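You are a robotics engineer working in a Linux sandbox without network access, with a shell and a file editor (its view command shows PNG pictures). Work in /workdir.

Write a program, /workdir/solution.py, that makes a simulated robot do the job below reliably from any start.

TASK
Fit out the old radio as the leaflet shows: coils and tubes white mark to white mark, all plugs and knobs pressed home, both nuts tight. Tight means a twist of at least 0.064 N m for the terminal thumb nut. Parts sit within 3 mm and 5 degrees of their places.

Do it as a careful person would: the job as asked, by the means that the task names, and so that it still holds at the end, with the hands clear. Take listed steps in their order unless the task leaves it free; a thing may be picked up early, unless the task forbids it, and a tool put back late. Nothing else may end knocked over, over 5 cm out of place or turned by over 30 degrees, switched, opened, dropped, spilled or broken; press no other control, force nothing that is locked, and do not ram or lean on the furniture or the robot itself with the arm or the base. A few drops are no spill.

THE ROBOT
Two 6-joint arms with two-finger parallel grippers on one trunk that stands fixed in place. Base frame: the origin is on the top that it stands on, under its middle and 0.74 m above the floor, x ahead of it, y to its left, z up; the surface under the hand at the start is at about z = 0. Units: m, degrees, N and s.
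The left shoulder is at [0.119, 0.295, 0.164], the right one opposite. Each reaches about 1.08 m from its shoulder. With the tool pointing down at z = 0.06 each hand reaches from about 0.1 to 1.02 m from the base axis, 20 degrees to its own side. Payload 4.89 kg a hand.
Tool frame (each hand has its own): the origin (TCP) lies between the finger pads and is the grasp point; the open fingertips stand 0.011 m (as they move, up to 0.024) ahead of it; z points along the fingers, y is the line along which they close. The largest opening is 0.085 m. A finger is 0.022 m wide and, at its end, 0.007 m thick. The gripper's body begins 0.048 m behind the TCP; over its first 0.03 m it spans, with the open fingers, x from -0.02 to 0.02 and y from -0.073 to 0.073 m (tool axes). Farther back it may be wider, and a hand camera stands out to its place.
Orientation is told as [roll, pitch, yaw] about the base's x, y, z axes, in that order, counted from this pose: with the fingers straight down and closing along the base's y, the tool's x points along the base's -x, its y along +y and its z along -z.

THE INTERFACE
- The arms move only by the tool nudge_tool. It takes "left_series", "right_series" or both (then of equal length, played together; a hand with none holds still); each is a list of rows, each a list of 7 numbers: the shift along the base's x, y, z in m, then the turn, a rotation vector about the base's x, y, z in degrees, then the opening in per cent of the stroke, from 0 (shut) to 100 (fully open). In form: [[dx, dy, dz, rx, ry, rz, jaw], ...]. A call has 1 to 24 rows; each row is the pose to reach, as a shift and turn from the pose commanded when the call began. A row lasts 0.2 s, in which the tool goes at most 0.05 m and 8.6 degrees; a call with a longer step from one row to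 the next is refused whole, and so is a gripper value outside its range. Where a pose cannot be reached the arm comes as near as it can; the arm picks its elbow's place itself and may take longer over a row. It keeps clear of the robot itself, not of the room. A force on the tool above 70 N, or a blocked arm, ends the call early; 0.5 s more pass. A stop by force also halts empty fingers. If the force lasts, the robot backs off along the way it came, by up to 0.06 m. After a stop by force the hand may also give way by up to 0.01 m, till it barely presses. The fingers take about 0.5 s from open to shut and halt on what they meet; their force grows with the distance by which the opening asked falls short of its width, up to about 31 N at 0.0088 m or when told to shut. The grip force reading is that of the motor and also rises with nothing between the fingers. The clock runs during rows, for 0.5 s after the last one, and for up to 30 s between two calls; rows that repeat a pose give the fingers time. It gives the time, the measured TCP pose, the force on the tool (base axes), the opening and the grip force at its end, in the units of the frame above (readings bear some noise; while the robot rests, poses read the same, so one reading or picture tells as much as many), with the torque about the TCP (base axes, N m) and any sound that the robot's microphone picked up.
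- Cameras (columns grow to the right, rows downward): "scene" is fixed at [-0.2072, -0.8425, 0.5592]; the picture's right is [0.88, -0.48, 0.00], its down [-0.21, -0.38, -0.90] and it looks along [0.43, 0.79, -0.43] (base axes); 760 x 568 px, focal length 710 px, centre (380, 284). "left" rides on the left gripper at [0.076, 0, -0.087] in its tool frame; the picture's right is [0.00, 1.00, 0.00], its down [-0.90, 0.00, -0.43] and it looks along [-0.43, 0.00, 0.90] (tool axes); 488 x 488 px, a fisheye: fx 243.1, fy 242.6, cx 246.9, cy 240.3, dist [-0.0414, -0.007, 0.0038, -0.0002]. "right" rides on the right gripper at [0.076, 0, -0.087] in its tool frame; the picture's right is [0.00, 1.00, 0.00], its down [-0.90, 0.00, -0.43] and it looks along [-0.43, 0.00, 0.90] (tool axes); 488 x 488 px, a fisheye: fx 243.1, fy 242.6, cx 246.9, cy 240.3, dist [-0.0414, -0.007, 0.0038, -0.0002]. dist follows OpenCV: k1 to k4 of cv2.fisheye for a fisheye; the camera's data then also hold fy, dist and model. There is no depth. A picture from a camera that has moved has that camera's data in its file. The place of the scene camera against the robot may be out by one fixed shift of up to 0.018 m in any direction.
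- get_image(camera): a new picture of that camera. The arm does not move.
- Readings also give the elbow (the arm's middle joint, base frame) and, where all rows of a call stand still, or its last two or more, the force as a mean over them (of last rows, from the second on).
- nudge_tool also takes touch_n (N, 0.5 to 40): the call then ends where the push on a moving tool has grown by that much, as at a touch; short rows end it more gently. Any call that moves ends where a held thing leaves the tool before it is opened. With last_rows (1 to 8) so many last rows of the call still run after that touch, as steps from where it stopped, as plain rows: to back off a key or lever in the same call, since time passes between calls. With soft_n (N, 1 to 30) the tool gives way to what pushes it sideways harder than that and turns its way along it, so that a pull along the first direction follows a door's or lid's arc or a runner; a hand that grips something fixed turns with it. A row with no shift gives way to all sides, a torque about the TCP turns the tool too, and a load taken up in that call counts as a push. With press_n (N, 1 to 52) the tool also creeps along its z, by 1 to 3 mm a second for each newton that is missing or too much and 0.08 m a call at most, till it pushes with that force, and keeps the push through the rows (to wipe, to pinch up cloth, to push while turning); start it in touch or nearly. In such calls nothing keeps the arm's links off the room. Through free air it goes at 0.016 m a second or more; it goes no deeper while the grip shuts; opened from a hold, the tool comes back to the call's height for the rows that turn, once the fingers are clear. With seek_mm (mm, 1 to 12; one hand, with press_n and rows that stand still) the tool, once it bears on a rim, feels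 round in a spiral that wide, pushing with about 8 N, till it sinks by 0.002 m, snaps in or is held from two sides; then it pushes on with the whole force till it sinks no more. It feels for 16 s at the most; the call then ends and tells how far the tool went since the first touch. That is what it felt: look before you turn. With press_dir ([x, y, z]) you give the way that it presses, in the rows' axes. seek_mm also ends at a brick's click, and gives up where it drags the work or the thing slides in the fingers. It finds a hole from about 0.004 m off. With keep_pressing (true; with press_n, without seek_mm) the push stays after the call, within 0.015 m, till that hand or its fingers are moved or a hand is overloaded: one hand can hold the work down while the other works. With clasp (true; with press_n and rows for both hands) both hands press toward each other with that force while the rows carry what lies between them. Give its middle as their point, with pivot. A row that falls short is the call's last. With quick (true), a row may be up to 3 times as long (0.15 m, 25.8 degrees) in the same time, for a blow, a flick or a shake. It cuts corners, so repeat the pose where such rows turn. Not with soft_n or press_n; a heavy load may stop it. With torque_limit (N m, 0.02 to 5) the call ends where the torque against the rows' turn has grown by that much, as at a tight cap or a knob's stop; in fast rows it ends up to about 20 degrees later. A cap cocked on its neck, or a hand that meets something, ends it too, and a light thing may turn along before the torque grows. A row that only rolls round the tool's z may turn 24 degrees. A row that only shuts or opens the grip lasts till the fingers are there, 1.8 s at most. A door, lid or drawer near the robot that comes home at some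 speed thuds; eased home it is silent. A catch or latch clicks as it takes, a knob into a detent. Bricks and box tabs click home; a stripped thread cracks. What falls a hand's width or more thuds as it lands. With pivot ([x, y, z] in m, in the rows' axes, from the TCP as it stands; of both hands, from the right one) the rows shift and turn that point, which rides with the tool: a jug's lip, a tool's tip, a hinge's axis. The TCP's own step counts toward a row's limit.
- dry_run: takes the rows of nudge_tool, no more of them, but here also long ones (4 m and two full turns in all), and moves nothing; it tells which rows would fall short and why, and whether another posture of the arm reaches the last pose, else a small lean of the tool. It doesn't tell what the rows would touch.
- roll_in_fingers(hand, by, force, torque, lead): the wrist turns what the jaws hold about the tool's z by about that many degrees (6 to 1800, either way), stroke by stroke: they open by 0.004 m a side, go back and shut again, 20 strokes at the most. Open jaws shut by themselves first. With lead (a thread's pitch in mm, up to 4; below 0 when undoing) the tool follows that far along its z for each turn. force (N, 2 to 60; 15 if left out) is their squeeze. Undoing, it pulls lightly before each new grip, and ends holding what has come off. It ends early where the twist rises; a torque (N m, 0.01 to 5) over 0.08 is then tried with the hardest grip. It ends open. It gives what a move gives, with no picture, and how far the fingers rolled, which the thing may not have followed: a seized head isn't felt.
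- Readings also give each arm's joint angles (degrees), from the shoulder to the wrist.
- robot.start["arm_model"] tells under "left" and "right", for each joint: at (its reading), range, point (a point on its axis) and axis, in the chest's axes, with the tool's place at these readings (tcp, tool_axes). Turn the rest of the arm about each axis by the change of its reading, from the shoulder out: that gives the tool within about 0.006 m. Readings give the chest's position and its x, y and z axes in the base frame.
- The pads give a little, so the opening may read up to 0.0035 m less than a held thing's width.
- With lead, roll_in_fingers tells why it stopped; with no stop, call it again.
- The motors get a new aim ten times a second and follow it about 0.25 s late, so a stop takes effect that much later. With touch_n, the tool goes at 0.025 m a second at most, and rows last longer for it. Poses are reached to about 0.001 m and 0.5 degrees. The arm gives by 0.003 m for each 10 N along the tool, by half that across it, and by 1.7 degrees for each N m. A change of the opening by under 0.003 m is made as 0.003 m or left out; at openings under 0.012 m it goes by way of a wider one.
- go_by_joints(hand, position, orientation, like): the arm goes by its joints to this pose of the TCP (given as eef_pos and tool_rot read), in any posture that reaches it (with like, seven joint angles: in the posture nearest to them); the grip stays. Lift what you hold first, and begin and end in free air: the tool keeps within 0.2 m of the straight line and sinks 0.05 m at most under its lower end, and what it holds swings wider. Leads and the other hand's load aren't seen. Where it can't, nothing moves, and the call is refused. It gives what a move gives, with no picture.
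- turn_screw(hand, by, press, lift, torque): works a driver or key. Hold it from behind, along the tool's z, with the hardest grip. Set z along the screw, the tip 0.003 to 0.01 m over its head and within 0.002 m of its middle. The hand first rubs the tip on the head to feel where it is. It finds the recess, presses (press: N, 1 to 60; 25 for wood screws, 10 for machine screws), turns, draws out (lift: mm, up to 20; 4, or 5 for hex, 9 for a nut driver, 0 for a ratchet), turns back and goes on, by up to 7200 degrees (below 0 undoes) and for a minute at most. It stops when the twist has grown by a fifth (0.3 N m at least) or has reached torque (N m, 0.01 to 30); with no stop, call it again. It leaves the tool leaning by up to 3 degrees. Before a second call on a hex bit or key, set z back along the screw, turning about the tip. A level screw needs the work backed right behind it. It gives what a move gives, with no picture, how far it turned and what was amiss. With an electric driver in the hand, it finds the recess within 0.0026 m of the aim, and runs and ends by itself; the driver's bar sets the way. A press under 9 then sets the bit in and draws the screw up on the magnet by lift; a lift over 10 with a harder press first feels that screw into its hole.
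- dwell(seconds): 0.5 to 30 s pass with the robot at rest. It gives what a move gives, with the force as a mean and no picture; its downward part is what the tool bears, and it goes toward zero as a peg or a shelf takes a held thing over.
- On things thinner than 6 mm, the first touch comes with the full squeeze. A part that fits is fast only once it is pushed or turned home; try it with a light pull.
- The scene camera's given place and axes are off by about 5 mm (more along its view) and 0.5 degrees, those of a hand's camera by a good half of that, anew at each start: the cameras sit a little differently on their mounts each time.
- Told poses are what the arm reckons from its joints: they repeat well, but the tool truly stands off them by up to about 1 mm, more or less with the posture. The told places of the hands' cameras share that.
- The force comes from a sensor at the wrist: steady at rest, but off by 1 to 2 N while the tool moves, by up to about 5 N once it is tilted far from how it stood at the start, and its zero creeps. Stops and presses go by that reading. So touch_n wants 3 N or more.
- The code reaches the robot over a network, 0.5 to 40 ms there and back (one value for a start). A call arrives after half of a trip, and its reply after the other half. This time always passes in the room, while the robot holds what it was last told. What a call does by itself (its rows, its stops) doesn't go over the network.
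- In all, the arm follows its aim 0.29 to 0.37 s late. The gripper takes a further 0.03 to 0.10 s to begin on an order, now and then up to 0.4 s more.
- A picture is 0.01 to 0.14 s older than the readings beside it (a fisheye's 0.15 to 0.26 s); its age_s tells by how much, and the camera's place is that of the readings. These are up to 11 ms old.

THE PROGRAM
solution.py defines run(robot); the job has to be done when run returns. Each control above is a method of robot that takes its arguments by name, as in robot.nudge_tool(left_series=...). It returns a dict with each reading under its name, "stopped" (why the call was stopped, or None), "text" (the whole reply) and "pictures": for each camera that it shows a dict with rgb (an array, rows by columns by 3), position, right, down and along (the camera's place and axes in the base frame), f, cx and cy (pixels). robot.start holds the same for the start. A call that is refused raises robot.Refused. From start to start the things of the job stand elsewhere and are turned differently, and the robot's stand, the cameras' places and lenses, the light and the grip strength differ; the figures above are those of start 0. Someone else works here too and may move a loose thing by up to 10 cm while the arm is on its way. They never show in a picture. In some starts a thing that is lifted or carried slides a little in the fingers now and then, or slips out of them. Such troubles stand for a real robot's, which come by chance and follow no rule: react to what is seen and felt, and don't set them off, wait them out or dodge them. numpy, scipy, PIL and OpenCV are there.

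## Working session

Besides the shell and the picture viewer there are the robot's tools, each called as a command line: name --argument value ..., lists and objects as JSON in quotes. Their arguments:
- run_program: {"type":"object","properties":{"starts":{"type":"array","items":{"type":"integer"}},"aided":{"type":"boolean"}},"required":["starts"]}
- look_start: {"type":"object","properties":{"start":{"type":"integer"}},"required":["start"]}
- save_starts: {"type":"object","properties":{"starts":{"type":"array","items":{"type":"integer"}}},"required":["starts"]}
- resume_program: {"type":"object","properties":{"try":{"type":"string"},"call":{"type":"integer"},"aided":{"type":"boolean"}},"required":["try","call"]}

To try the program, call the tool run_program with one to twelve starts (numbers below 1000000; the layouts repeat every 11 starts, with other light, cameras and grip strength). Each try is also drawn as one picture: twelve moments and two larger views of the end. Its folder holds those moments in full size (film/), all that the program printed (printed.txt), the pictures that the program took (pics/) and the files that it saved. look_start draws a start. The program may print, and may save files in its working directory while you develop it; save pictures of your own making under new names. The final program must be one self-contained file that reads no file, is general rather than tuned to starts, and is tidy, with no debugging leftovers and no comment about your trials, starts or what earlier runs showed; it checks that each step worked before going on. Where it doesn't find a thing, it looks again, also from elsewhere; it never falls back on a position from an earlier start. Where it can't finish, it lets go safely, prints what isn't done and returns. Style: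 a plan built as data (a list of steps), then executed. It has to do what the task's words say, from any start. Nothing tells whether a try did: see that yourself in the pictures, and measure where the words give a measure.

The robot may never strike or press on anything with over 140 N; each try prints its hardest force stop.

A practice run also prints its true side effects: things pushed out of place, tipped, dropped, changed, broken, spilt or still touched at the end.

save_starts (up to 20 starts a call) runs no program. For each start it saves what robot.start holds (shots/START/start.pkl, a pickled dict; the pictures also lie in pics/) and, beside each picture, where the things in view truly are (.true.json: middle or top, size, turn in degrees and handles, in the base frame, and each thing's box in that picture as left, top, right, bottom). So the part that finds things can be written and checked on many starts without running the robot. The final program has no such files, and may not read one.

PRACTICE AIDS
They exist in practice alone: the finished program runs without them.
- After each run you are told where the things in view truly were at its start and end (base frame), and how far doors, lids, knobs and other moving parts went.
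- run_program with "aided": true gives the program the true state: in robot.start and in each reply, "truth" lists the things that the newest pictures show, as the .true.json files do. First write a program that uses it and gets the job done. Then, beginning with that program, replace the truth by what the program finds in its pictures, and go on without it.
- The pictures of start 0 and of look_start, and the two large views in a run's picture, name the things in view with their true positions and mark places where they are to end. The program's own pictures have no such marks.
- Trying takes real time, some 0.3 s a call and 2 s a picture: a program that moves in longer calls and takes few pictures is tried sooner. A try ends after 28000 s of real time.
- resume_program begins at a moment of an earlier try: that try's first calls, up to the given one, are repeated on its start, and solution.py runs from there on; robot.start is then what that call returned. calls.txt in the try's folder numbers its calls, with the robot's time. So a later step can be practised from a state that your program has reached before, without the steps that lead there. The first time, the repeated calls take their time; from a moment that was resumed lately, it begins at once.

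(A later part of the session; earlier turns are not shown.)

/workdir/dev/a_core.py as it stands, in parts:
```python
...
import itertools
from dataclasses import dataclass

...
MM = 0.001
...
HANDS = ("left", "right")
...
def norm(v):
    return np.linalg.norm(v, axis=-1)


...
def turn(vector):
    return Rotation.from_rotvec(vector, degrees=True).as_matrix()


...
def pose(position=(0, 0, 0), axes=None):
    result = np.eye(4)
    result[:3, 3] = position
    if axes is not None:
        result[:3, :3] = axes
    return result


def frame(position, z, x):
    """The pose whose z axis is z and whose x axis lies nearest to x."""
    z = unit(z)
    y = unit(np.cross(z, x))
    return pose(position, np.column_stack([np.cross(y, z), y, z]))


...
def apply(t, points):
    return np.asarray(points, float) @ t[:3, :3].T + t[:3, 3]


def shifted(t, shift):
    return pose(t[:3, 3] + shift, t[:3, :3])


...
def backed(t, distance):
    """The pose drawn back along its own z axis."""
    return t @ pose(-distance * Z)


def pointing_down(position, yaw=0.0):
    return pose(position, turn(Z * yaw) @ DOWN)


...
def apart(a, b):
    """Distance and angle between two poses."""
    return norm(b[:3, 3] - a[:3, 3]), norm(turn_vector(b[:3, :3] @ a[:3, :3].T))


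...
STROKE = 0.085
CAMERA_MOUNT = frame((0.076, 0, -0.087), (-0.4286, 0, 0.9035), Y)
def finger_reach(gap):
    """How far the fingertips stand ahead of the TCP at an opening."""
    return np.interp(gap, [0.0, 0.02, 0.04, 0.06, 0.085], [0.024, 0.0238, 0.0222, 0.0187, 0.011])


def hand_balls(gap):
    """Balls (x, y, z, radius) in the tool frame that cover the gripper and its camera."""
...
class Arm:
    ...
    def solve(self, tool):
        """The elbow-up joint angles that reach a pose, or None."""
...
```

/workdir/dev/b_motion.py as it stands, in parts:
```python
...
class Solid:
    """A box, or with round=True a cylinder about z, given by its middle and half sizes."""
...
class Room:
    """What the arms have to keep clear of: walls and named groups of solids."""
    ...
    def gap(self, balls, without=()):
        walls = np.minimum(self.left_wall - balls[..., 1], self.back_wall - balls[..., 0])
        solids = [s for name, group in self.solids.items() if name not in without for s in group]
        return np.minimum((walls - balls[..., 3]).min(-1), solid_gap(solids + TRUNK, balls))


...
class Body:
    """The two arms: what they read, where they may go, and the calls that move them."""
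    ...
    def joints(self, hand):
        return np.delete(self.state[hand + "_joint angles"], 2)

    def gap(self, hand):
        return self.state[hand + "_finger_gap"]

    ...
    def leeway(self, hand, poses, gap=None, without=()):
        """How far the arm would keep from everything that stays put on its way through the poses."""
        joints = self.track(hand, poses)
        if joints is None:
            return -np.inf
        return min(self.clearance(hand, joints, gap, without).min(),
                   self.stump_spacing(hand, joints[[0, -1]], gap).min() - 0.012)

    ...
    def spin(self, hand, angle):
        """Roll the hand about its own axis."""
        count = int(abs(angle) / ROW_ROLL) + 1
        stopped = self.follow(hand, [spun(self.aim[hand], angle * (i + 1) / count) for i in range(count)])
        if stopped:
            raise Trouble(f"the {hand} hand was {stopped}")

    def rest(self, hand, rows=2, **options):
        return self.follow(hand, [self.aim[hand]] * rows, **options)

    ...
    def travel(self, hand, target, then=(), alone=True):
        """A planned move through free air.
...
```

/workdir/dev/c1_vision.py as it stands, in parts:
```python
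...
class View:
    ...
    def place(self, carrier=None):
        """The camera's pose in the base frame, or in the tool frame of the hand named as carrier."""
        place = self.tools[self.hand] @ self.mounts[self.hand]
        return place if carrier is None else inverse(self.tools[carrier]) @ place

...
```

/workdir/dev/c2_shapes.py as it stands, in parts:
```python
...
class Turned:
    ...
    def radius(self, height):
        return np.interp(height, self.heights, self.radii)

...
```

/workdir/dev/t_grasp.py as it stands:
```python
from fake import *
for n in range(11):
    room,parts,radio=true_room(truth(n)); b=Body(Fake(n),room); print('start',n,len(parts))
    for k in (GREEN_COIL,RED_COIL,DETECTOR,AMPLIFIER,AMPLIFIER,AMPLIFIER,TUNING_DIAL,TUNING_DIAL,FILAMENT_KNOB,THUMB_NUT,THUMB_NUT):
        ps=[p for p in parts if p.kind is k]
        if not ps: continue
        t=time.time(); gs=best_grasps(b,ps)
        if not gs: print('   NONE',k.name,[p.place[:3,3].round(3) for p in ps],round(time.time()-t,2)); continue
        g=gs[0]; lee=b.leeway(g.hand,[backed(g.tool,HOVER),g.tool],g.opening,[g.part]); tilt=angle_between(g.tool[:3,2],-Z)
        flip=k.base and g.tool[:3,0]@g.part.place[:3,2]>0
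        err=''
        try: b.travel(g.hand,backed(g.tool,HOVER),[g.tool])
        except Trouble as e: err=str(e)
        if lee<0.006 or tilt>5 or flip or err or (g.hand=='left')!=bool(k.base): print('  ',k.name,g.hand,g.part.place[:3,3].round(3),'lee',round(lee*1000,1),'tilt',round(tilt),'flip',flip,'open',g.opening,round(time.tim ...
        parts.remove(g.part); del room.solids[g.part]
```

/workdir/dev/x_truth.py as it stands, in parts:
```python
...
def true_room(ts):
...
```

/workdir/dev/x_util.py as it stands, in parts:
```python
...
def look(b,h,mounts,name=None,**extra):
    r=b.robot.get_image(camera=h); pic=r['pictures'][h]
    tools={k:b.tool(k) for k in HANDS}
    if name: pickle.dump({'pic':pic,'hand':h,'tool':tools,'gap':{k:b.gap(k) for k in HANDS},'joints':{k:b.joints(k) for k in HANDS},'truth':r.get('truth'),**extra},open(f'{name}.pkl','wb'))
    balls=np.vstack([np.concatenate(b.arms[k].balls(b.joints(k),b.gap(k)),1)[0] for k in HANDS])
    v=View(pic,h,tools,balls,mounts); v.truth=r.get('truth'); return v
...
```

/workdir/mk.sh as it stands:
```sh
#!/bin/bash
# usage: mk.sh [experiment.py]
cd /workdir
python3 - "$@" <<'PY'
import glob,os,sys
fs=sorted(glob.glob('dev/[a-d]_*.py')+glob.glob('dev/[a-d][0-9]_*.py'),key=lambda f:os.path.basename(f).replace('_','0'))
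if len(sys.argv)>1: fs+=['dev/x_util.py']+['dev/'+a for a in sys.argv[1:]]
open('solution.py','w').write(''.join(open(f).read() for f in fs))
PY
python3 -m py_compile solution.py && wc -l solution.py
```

View /workdir/pics/m1.png

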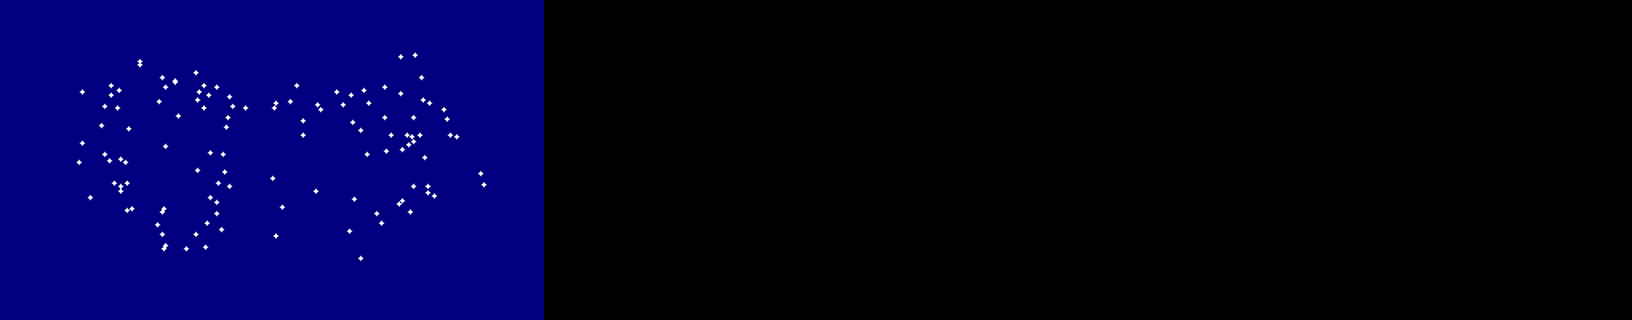

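```bash
cd /workdir/dev && sed -i "/solids\['low'\]/d" t_cov.py && python3 t_cov.py "[(0.42,0.38,0),(0.24,0.36,0),(0.14,0.17,-45),(0.38,0.10,0)]"
```

```text
left 0.42 0.38 0 [-13. -10. 108.  98.  90. -13.] 1.5
left 0.24 0.36 0 [-17. -39. 124.  86.  90. -17.] 1.9
left 0.14 0.17 -45 [ 42. -26. 119.  93.  90.  -3.] 2.3
left 0.38 0.1 0 [24.  1. 99. 99. 90. 24.] 3.8
right 0.42 0.38 0 [-13. -10. 108.  98.  90. -13.] 2.1
right 0.24 0.36 0 [-17. -39. 124.  86.  90. -17.] 1.9
right 0.14 0.17 -45 [ 42. -26. 119.  93.  90.  -3.] 2.3
right 0.38 0.1 0 [24.  1. 99. 99. 90. 24.] 2.1
[(np.float64(0.83), 0.079, 0.272), (np.float64(0.86), 0.086, 0.265), (np.float64(0.86), 0.116, 0.274), (np.float64(0.93), 0.052, -0.223), (np.float64(0.98), 0.238, -0.529), (np.float64(1.0), 0.079, 0.216), (np.float64(1.06), 0.208, 0.453), (np.float64(1.07), 0.265, -0.523)]
```

View /workdir/pics/m1.png

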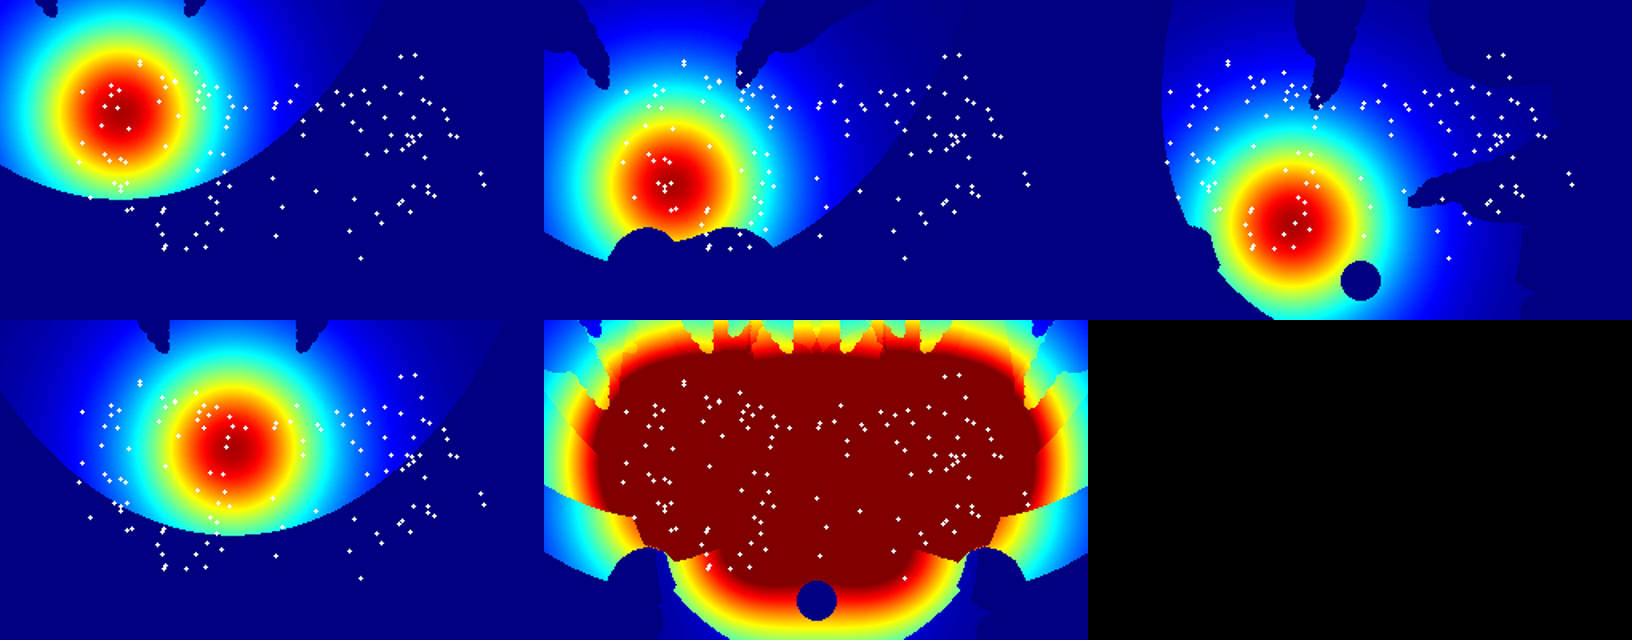

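```bash
cd /workdir && cat > dev/d1_grips.py <<'EOF'


# ---------------------------------------------------------------------------------------------
# Choosing how to take hold
# ---------------------------------------------------------------------------------------------

HOVER = 0.065


@dataclass
class Grasp:
    """A way to take a part off the table; one that is not `direct` serves only to lay it elsewhere."""
    part: Part
    tool: np.ndarray
    width: float
    spare: float
    direct: bool
    hand: str = None


def side_grip(width, along=11, depth=12, roll=0, pitch=0, flip=0):
    """The tool across a plug, coming from its +x side, with the camera toward the pins."""
    axes = turn(Z * roll) @ turn(Y * pitch) @ frame((0, 0, 0), -X, -Z)[:3, :3] @ turn(Z * flip)
    return backed(pose(Z * along * MM, axes), finger_reach(width) - depth * MM)


def top_grip(kind, yaw=0, pitch=0):
    """The tool over a part's top; when it leans, the fingertips go no lower than when it is upright."""
    reach = finger_reach(kind.width * MM)
    tips = pointing_down(Z * (kind.hold * MM - reach + 0.011 * abs(np.sin(np.radians(pitch)))), yaw)
    return backed(tips @ pose(axes=turn(Y * pitch)), reach)


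def grasps(part):
    """The ways to take a part off the table, each with what speaks against it."""
    kind = part.kind
    if not kind.base:
        for yaw, pitch, spare in itertools.product(range(0, 360, 15), (0, -15, 15, -28, 28), (16, 8)):
            tool = pose(part.place[:3, 3]) @ top_grip(kind, yaw, pitch)
            yield (pitch != 0) * 8 + abs(pitch) / 10 + (spare < 16), Grasp(part, tool, kind.width * MM, spare * MM, not pitch)
        return
    level, top = frame(part.place[:3, 3], part.place[:3, 2], Z), kind.length / MM
    spots = [(11, kind.base, 0), (5, kind.base, 1), (-13, 14.5, 4)]
    spots += [(along, 2 * kind.shape.bodies[0].radius((along + np.arange(-11, 12)) * MM).max() / MM, 9)
              for along in (38, 60, top)]
    for (along, width, cost), depth, roll, pitch, flip, spare in itertools.product(
            spots, (12, 7), (0, -15, 15, -30, 30), (0, 20, -20, 40), (0, 180), (16, 8)):
        if along == 11 or (abs(pitch) < 30 and (along > 0 or (pitch == 0 and abs(roll) < 20))):
            cost += abs(roll) / 10 + abs(pitch) / 12 + flip / 180 + (depth < 12) + (spare < 16)
            tool = level @ side_grip(width * MM, along, depth, roll, pitch, flip)
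            yield cost, Grasp(part, tool, width * MM, spare * MM, along < 20)


def crowding(leeway):
    return np.inf if leeway < -0.003 else max(0, 0.007 - leeway) * 1000


def best_grasps(body, parts, count=4):
    """The best few grasps for any of the parts, the best first."""
    options = []
    for cost, grasp in itertools.chain(*map(grasps, parts)):
        closed, opened = (hand_balls(gap) for gap in (grasp.width, grasp.width + grasp.spare))
        if (apply(grasp.tool, closed[:, :3])[:, 2] - closed[:, 3]).min() > 0.0012:
            opened[:, :3] = apply(grasp.tool, opened[:, :3])
            for hand in HANDS:
                shift, angle = apart(body.aim[hand], grasp.tool)
                across = max(0, grasp.tool[1, 3] * (1 if hand == "right" else -1))
                options.append((cost + 2 * shift + angle / 150 + 12 * across, replace(grasp, hand=hand), opened))
    found = []
    for cost, grasp, balls in sorted(options, key=lambda option: option[0]):
        limit = found[count - 1][0] if len(found) >= count else 40
        if cost > limit:
            break
        if body.arms[grasp.hand].solve(grasp.tool) is None:
            continue
        if cost + crowding(body.room.gap(balls[None], [grasp.part])[0]) > limit:
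            continue
        hover = backed(grasp.tool, HOVER)
        if body.leeway(grasp.hand, [hover], STROKE) > 0.006:
            cost += crowding(body.leeway(grasp.hand, [hover, grasp.tool], grasp.width + grasp.spare, [grasp.part]))
            if cost < limit:
                found = sorted(found + [(cost, grasp)], key=lambda option: option[0])
    return [grasp for _, grasp in found[:count]]
EOF
sed -i 's/^from dataclasses import dataclass$/from dataclasses import dataclass, replace/' dev/a_core.py
cd dev && sed -i 's/g.opening,\[g.part\]/g.width+g.spare,[g.part]/; s/.open.,g.opening/"open",round(g.width*1000),g.spare,g.direct/; s/if lee<0.006 or tilt>5 or flip or err or (g.hand==.left.)!=bool(k.base)/if lee<0.006 or tilt>25 or err or not g.direct or g.width<0.016 or time.time()-t>1/' t_grasp.py && python3 t_grasp.py
cat > e5.py <<'EOF'

def run(robot):
    t0=time.time(); room=Room(); b=Body(robot,room); mounts={h:CAMERA_MOUNT for h in HANDS}; seen=list(robot.start['truth'])
    room.solids['leaflet']=[Solid(pose((0.45,0.0,0),turn(Z*-90))@pose(axes=turn(X*60))@pose((0,0.153,-0.04)),np.array((0.42,0.153,0.04)))]
    for h in HANDS: pickle.dump({'pic':robot.start['pictures'][h],'hand':h,'tool':{k:b.tool(k) for k in HANDS},'gap':{k:b.gap(k) for k in HANDS},'joints':{k:b.joints(k) for k in HANDS},'truth':robot.start['truth']},open(f'start_{h}.pkl','wb'))
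    def shot(h,name,**kw):
        b.rest(h,1); v=look(b,h,mounts,name,**kw); seen.extend(v.truth); return v
    def latest():
        out=[]
        for t in seen[::-1]:
            if not any(u['name']==t['name'] and norm(np.subtract(u['centre'],t['centre']))<0.02 for u in out): out.append(t)
        return out
    def calib(h):
        r,_,radio=true_room(latest()); room.solids=r.solids
        for z,yaw in sorted(itertools.product((0.14,0.19),range(-180,180,15)),key=lambda o:o[0]*5000+abs(o[1])):
            ps=[pointing_down((*radio[:2,3],z),yaw+a) for a in (-90,0,90)]
            if b.leeway(h,ps)>0.015: break
        b.travel(h,ps[0],ps[1:]); shot(h,f'cal_{h}_0')
        for i in (1,2): b.spin(h,-90); shot(h,f'cal_{h}_{i}')
    for h,s in (('left',1),('right',-1)):
        for i,(x,y,yaw) in enumerate([(0.42,0.38,0),(0.24,0.36,0),(0.14,0.17,-45),(0.38,0.10,0)]):
            T=pointing_down((x,y*s,0.285),yaw*s); T=shifted(T,-0.076*T[:3,0])
            b.travel(h,T); shot(h,f'sur_{h}_{i}')
    calib('right'); calib('left')
    print('wall',time.time()-t0,'sim',b.state['time_s'])
    r,parts,radio=true_room(latest()); room.solids=r.solids
    for i,p in enumerate(sorted(parts,key=lambda p:(-p.kind.base,-p.place[1,3]))):
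        if not p.kind.base and i%2: continue
        for g in best_grasps(b,[p]):
            try: b.travel(g.hand,backed(g.tool,HOVER),[g.tool]); shot(g.hand,f'hov_{i}',kind=p.kind.name,part=p.place); break
            except Trouble as e: print(p.kind.name,e)
        else: print('no grasp',p.kind.name,p.place[:3,3])
    print('wall',time.time()-t0,'sim',b.state['time_s'])
EOF
cd .. && ./mk.sh x_truth.py e5.py
```

```text
start 0 11
   amplifier tube left [0.504 0.198 0.016] lee 13.9 tilt 2 flip False open 30 0.016 True 1.07 
start 1 10
start 2 11
   detector tube left [0.205 0.415 0.016] lee 4.6 tilt 15 flip True open 30 0.016 True 0.28 
   amplifier tube right [0.041 0.265 0.016] lee 11.7 tilt 2 flip False open 30 0.016 True 0.25 the right arm finds no free way to [0.049 0.266 0.092]
start 3 10
start 4 11
   red coil left [0.313 0.501 0.016] lee 7.8 tilt 2 flip False open 32 0.016 True 1.46 the left arm finds no free way to [0.307 0.495 0.092]
   amplifier tube left [0.289 0.22  0.016] lee 22.0 tilt 2 flip False open 23 0.016 False 0.52 
   amplifier tube left [0.298 0.285 0.016] lee -2.5 tilt 15 flip False open 30 0.016 True 0.32 
start 5 11
   detector tube left [ 0.102 -0.049  0.016] lee 12.4 tilt 42 flip False open 30 0.016 True 0.51 
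   amplifier tube left [0.276 0.11  0.015] lee 19.4 tilt 3 flip False open 23 0.016 False 0.26 
   tuning dial right [ 0.238 -0.529  0.   ] lee 20.1 tilt 15 flip 0 open 34 0.016 False 0.29 
start 6 11
start 7 11
   amplifier tube left [0.201 0.381 0.016] lee 22.0 tilt 26 flip False open 30 0.016 True 0.24 
   filament knob right [ 0.436 -0.115  0.   ] lee 22.0 tilt 0 flip 0 open 24 0.016 True 1.47 
start 8 11
start 9 10
start 10 11
   green coil right [0.105 0.113 0.016] lee 16.0 tilt 2 flip False open 32 0.016 True 1.51 
   red coil left [0.528 0.213 0.016] lee 6.3 tilt 2 flip False open 32 0.016 True 1.08 
   amplifier tube left [0.414 0.453 0.016] lee 17.3 tilt 2 flip False open 23 0.016 False 1.15 
1011 solution.py
```

```bash
cd /workdir && ls -la . dev runs && cat mk.sh && wc -l dev/*.py && cat dev/a_core.py
```

```text
.:
total 84
drwxr-xr-x  8 agent agent  4096 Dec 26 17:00 .
drwxr-xr-x 22 root  root   4096 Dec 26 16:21 ..
drwxr-xr-x  2 agent agent  4096 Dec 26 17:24 __pycache__
drwxr-xr-x  2 agent agent  4096 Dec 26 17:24 dev
-rwxr-xr-x  1 agent agent   418 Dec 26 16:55 mk.sh
drwxr-xr-x  2 agent agent  4096 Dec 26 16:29 pics
drwxr-xr-x  9 agent agent  4096 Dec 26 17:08 runs
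drwxr-xr-x 13 agent agent  4096 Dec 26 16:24 shots
-rw-r--r--  1 agent agent 48150 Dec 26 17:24 solution.py
drwxr-xr-x  3 agent agent  4096 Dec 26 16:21 start0

dev:
total 192
drwxr-xr-x 2 agent agent  4096 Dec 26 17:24 .
drwxr-xr-x 8 agent agent  4096 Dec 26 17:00 ..
-rw-r--r-- 1 agent agent  1440 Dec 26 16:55 G6.pkl
-rw-r--r-- 1 agent agent  6084 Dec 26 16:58 Pradio.pkl
-rw-r--r-- 1 agent agent  8709 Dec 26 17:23 a_core.py
-rw-r--r-- 1 agent agent 13791 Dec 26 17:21 b_motion.py
-rw-r--r-- 1 agent agent  5484 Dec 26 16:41 ba.py
-rw-r--r-- 1 agent agent  1899 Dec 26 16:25 base0.py
-rw-r--r-- 1 agent agent  8215 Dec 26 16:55 c1_vision.py
-rw-r--r-- 1 agent agent  6370 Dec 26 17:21 c2_shapes.py
-rw-r--r-- 1 agent agent  1270 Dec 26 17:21 c3_kinds.py
-rw-r--r-- 1 agent agent  1760 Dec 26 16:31 camlib.py
-rw-r--r-- 1 agent agent  4025 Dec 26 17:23 d1_grips.py
-rw-r--r-- 1 agent agent  1819 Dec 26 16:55 dv.py
-rw-r--r-- 1 agent agent  1311 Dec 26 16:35 e1.py
-rw-r--r-- 1 agent agent  3127 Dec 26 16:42 e2.py
-rw-r--r-- 1 agent agent  4941 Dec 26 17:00 e3.py
-rw-r--r-- 1 agent agent  3461 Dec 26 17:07 e4.py
-rw-r--r-- 1 agent agent  2146 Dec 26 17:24 e5.py
-rw-r--r-- 1 agent agent  1785 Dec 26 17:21 fake.py
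-rw-r--r-- 1 agent agent   278 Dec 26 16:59 in_det.pkl
-rw-r--r-- 1 agent agent   278 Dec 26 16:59 in_red.pkl
-rw-r--r-- 1 agent agent  4804 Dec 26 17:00 k6.py
-rw-r--r-- 1 agent agent   838 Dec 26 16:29 mont.py
-rw-r--r-- 1 agent agent  2536 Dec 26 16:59 refine.py
-rw-r--r-- 1 agent agent  1580 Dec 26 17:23 t_cov.py
-rw-r--r-- 1 agent agent   589 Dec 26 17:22 t_dbg.py
-rw-r--r-- 1 agent agent  1123 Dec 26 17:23 t_grasp.py
-rw-r--r-- 1 agent agent   697 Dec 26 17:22 t_lay.py
-rw-r--r-- 1 agent agent  2203 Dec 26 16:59 t_plug.py
-rw-r--r-- 1 agent agent  1838 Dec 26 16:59 t_plug2.py
-rw-r--r-- 1 agent agent   993 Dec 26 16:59 t_post.py
-rw-r--r-- 1 agent agent  2643 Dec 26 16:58 t_radio.py
-rw-r--r-- 1 agent agent  1577 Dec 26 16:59 t_small.py
-rw-r--r-- 1 agent agent  1226 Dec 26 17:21 x_truth.py
-rw-r--r-- 1 agent agent  2398 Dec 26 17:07 x_util.py

runs:
total 36
drwxr-xr-x 9 agent agent 4096 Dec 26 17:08 .
drwxr-xr-x 8 agent agent 4096 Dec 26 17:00 ..
drwxr-xr-x 3 agent agent 4096 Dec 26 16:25 002_start1
drwxr-xr-x 4 agent agent 4096 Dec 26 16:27 003_start0
drwxr-xr-x 4 agent agent 4096 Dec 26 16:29 004_start0
drwxr-xr-x 4 agent agent 4096 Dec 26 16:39 005_start6
drwxr-xr-x 4 agent agent 4096 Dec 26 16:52 006_start6
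drwxr-xr-x 4 agent agent 4096 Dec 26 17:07 007_start6
drwxr-xr-x 4 agent agent 4096 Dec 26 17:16 008_start6
#!/bin/bash
# usage: mk.sh [experiment.py]
cd /workdir
python3 - "$@" <<'PY'
import glob,os,sys
fs=sorted(glob.glob('dev/[a-d]_*.py')+glob.glob('dev/[a-d][0-9]_*.py'),key=lambda f:os.path.basename(f).replace('_','0'))
if len(sys.argv)>1: fs+=['dev/x_util.py']+['dev/'+a for a in sys.argv[1:]]
open('solution.py','w').write(''.join(open(f).read() for f in fs))
PY
python3 -m py_compile solution.py && wc -l solution.py
  227 dev/a_core.py
  286 dev/b_motion.py
   87 dev/ba.py
   41 dev/base0.py
  160 dev/c1_vision.py
  122 dev/c2_shapes.py
   40 dev/c3_kinds.py
   35 dev/camlib.py
   83 dev/d1_grips.py
   27 dev/dv.py
   21 dev/e1.py
   55 dev/e2.py
   67 dev/e3.py
   47 dev/e4.py
   33 dev/e5.py
   29 dev/fake.py
    5 dev/k6.py
   15 dev/mont.py
   41 dev/refine.py
   24 dev/t_cov.py
   10 dev/t_dbg.py
   15 dev/t_grasp.py
   11 dev/t_lay.py
   30 dev/t_plug.py
   22 dev/t_plug2.py
   18 dev/t_post.py
   38 dev/t_radio.py
   24 dev/t_small.py
   21 dev/x_truth.py
   39 dev/x_util.py
 1673 total
import copy
import itertools
from dataclasses import dataclass, replace

import cv2
import numpy as np
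from scipy import ndimage
from scipy.spatial.transform import Rotation

# ---------------------------------------------------------------------------------------------
# Geometry helpers (metres and degrees; a pose is a 4 x 4 matrix)
# ---------------------------------------------------------------------------------------------

MM = 0.001
X, Y, Z = np.eye(3)
DOWN = np.diag([-1.0, 1.0, -1.0])
HANDS = ("left", "right")


class Trouble(Exception):
    """A step did not work as planned."""


def other(hand):
    return "left" if hand == "right" else "right"


def norm(v):
    return np.linalg.norm(v, axis=-1)


def unit(v):
    v = np.asarray(v, float)
    return v / np.maximum(norm(v), 1e-12)[..., None]


def wrap(angle):
    return (angle + 180.0) % 360.0 - 180.0


def heading(v):
    return float(np.degrees(np.arctan2(v[1], v[0])))


def angle_between(a, b):
    return float(np.degrees(np.arccos(np.clip(unit(a) @ unit(b), -1, 1))))


def turn(vector):
    return Rotation.from_rotvec(vector, degrees=True).as_matrix()


def turn_vector(matrix):
    return Rotation.from_matrix(matrix).as_rotvec(degrees=True)


def pose(position=(0, 0, 0), axes=None):
    result = np.eye(4)
    result[:3, 3] = position
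    if axes is not None:
        result[:3, :3] = axes
    return result


def frame(position, z, x):
    """The pose whose z axis is z and whose x axis lies nearest to x."""
    z = unit(z)
    y = unit(np.cross(z, x))
    return pose(position, np.column_stack([np.cross(y, z), y, z]))


def inverse(t):
    return pose(-t[:3, :3].T @ t[:3, 3], t[:3, :3].T)


def apply(t, points):
    return np.asarray(points, float) @ t[:3, :3].T + t[:3, 3]


def shifted(t, shift):
    return pose(t[:3, 3] + shift, t[:3, :3])


def spun(t, angle):
    """The pose turned about its own z axis."""
    return t @ pose(axes=turn(Z * angle))


def backed(t, distance):
    """The pose drawn back along its own z axis."""
    return t @ pose(-distance * Z)


def pointing_down(position, yaw=0.0):
    return pose(position, turn(Z * yaw) @ DOWN)


def blend(a, b, share):
    swing = turn_vector(b[:3, :3] @ a[:3, :3].T)
    return pose(a[:3, 3] + (b[:3, 3] - a[:3, 3]) * share, turn(swing * share) @ a[:3, :3])


def apart(a, b):
    """Distance and angle between two poses."""
    return norm(b[:3, 3] - a[:3, 3]), norm(turn_vector(b[:3, :3] @ a[:3, :3].T))


# ---------------------------------------------------------------------------------------------
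# The arms: kinematics and a hull of balls
# ---------------------------------------------------------------------------------------------

STROKE = 0.085
CAMERA_MOUNT = frame((0.076, 0, -0.087), (-0.4286, 0, 0.9035), Y)


def finger_reach(gap):
    """How far the fingertips stand ahead of the TCP at an opening."""
    return np.interp(gap, [0.0, 0.02, 0.04, 0.06, 0.085], [0.024, 0.0238, 0.0222, 0.0187, 0.011])


def hand_balls(gap):
    """Balls (x, y, z, radius) in the tool frame that cover the gripper and its camera."""
    tip, half = finger_reach(gap), gap / 2
    balls = [(0, 0, z, 0.040) for z in (-0.105, -0.135)]
    balls += [(0, 0, -0.072, 0.026), (0.081, 0, -0.098, 0.023), (0.05, 0, -0.11, 0.018)]
    for side in (-1, 1):
        balls += [(x, side * (half + 0.004), tip - back, 0.0042)
                  for x in (-0.0075, 0, 0.0075) for back in (0.004, 0.012, 0.02, 0.028)]
        balls += [(x, side * (half + 0.011), tip - 0.038, 0.011) for x in (-0.005, 0.005)]
        balls += [(0, side * (half + 0.013), tip - 0.055, 0.018),
                  (0, side * (0.032 + 0.5 * half), -0.07, 0.021),
                  (0, side * 0.03, -0.075, 0.024)]
    return np.array(balls)


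class Arm:
    """A six-joint arm; the left one is the mirror image of the right one."""

    UPPER, FORE, OFFSET, WRIST, TOOL = 0.425, 0.392, 0.134, 0.1, 0.242

    def __init__(self, name, start):
        model = start["arm_model"][name]
        self.mirror = np.array([1.0, 1.0 if name == "right" else -1.0, 1.0])
        self.shoulder = (np.array(model["point"][0]) + start["chest position"]) * self.mirror
        self.limits = np.delete(np.array(model["range"]), 2, axis=0) + [1.0, -1.0]

    def links(self, joints):
        """For rows of joint angles: points along the arm, its sideways axis and the tool's pose."""
        q = np.radians(np.atleast_2d(joints))[:, :, None]
        out = np.cos(q[:, 0]) * X + np.sin(q[:, 0]) * Y
        side = np.cross(Z, out)

        def leaning(angle):
            return np.sin(angle) * out + np.cos(angle) * Z

        pitch = q[:, 1] + q[:, 2] - q[:, 3]
        elbow = self.shoulder + self.UPPER * leaning(q[:, 1])
        wrist = elbow + self.FORE * leaning(q[:, 1] + q[:, 2])
        link = leaning(pitch + np.pi / 2)
        centre = wrist + self.OFFSET * side + self.WRIST * link
        z = np.cos(q[:, 4]) * side - np.sin(q[:, 4]) * leaning(pitch)
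        x = -link * np.cos(q[:, 5]) - np.cross(z, link) * np.sin(q[:, 5])
        x, z = x * self.mirror, z * self.mirror
        tool = np.tile(np.eye(4), (len(q), 1, 1))
        tool[:, :3] = np.stack([x, np.cross(z, x), z, centre * self.mirror + self.TOOL * z], -1)
        points = [np.broadcast_to(self.shoulder, elbow.shape), elbow, wrist, centre]
        return [p * self.mirror for p in points], side * self.mirror, tool

    def tool(self, joints):
        return self.links(joints)[2][0]

    def solve(self, tool):
        """The elbow-up joint angles that reach a pose, or None."""
        x, z, tcp = (tool[:3, i] * self.mirror for i in (0, 2, 3))
        centre = tcp - self.TOOL * z - self.shoulder
        radius = np.hypot(*centre[:2])
        if radius < self.OFFSET + 0.02:
            return None
        pan = np.arctan2(centre[1], centre[0]) - np.arcsin(self.OFFSET / radius)
        out, side = np.array([[np.cos(pan), np.sin(pan), 0], [-np.sin(pan), np.cos(pan), 0]])
        pitch = np.arctan2(-z @ out, -z[2])
        link = np.cos(pitch) * out - np.sin(pitch) * Z
        wrist = centre - self.WRIST * link
        ahead, up = wrist @ out, wrist[2]
        bend = (ahead ** 2 + up ** 2 - self.UPPER ** 2 - self.FORE ** 2) / (2 * self.UPPER * self.FORE)
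        if abs(bend) > 0.97 or abs(z @ side) > 0.96:
            return None
        bend = np.arccos(bend)
        lift = np.arctan2(ahead, up) - np.arctan2(self.FORE * np.sin(bend),
                                                  self.UPPER + self.FORE * np.cos(bend))
        roll = np.arctan2(-x @ np.cross(z, link), -x @ link)
        joints = np.degrees([pan, lift, bend, lift + bend - pitch, np.arccos(z @ side), roll])
        inside = np.all(joints >= self.limits[:, 0]) and np.all(joints <= self.limits[:, 1])
        return joints if inside else None

    def balls(self, joints, gap, load=None):
        """Hulls of the shoulder with the upper arm, of the forearm with the wrist, and of the hand."""
        (shoulder, elbow, wrist, centre), side, tool = self.links(joints)

        def rod(a, b, radius, count):
            share = np.linspace(0, 1, count)[None, :, None]
            points = a[:, None] * (1 - share) + b[:, None] * share
            return np.concatenate([points, np.full_like(points[..., :1], radius)], -1)

        bend = wrist + self.OFFSET * side
        along = tool[:, :3, 2]
        near = [rod(shoulder - 0.15 * Z, shoulder - 0.11 * Z, 0.076, 2),
                rod(shoulder - 0.07 * Z, shoulder + 0.02 * Z, 0.063, 4),
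                rod(shoulder + 0.04 * side, shoulder + 0.158 * side, 0.063, 5),
                rod(shoulder + 0.138 * side, elbow + 0.138 * side, 0.053, 13),
                rod(elbow + 0.02 * side, elbow + 0.158 * side, 0.062, 5)]
        far = [rod(elbow + 0.007 * side, wrist + 0.007 * side, 0.042, 14),
               rod(wrist - 0.013 * side, bend, 0.044, 6),
               rod(bend - 0.2 * (centre - bend), centre, 0.044, 5),
               rod(centre - 0.02 * along, centre + 0.09 * along, 0.044, 5)]
        local = hand_balls(gap) if load is None else np.vstack([hand_balls(gap), load])
        hand = np.empty((len(tool), len(local), 4))
        hand[..., :3] = local[:, :3] @ tool[:, :3, :3].transpose(0, 2, 1) + tool[:, None, :3, 3]
        hand[..., 3] = local[:, 3]
        return np.concatenate(near, 1), np.concatenate(far, 1), hand


def ball_gap(a, b):
    """The least gap between two sets of balls, for each row of the first."""
    squares = (a[..., :3] ** 2).sum(-1)[..., None] + (b[..., :3] ** 2).sum(-1)[..., None, :]
    squares -= 2 * a[..., :3] @ np.swapaxes(b[..., :3], -1, -2)
    return (np.sqrt(np.maximum(squares, 0)) - a[..., 3:] - b[..., None, :, 3]).min((-1, -2))
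```

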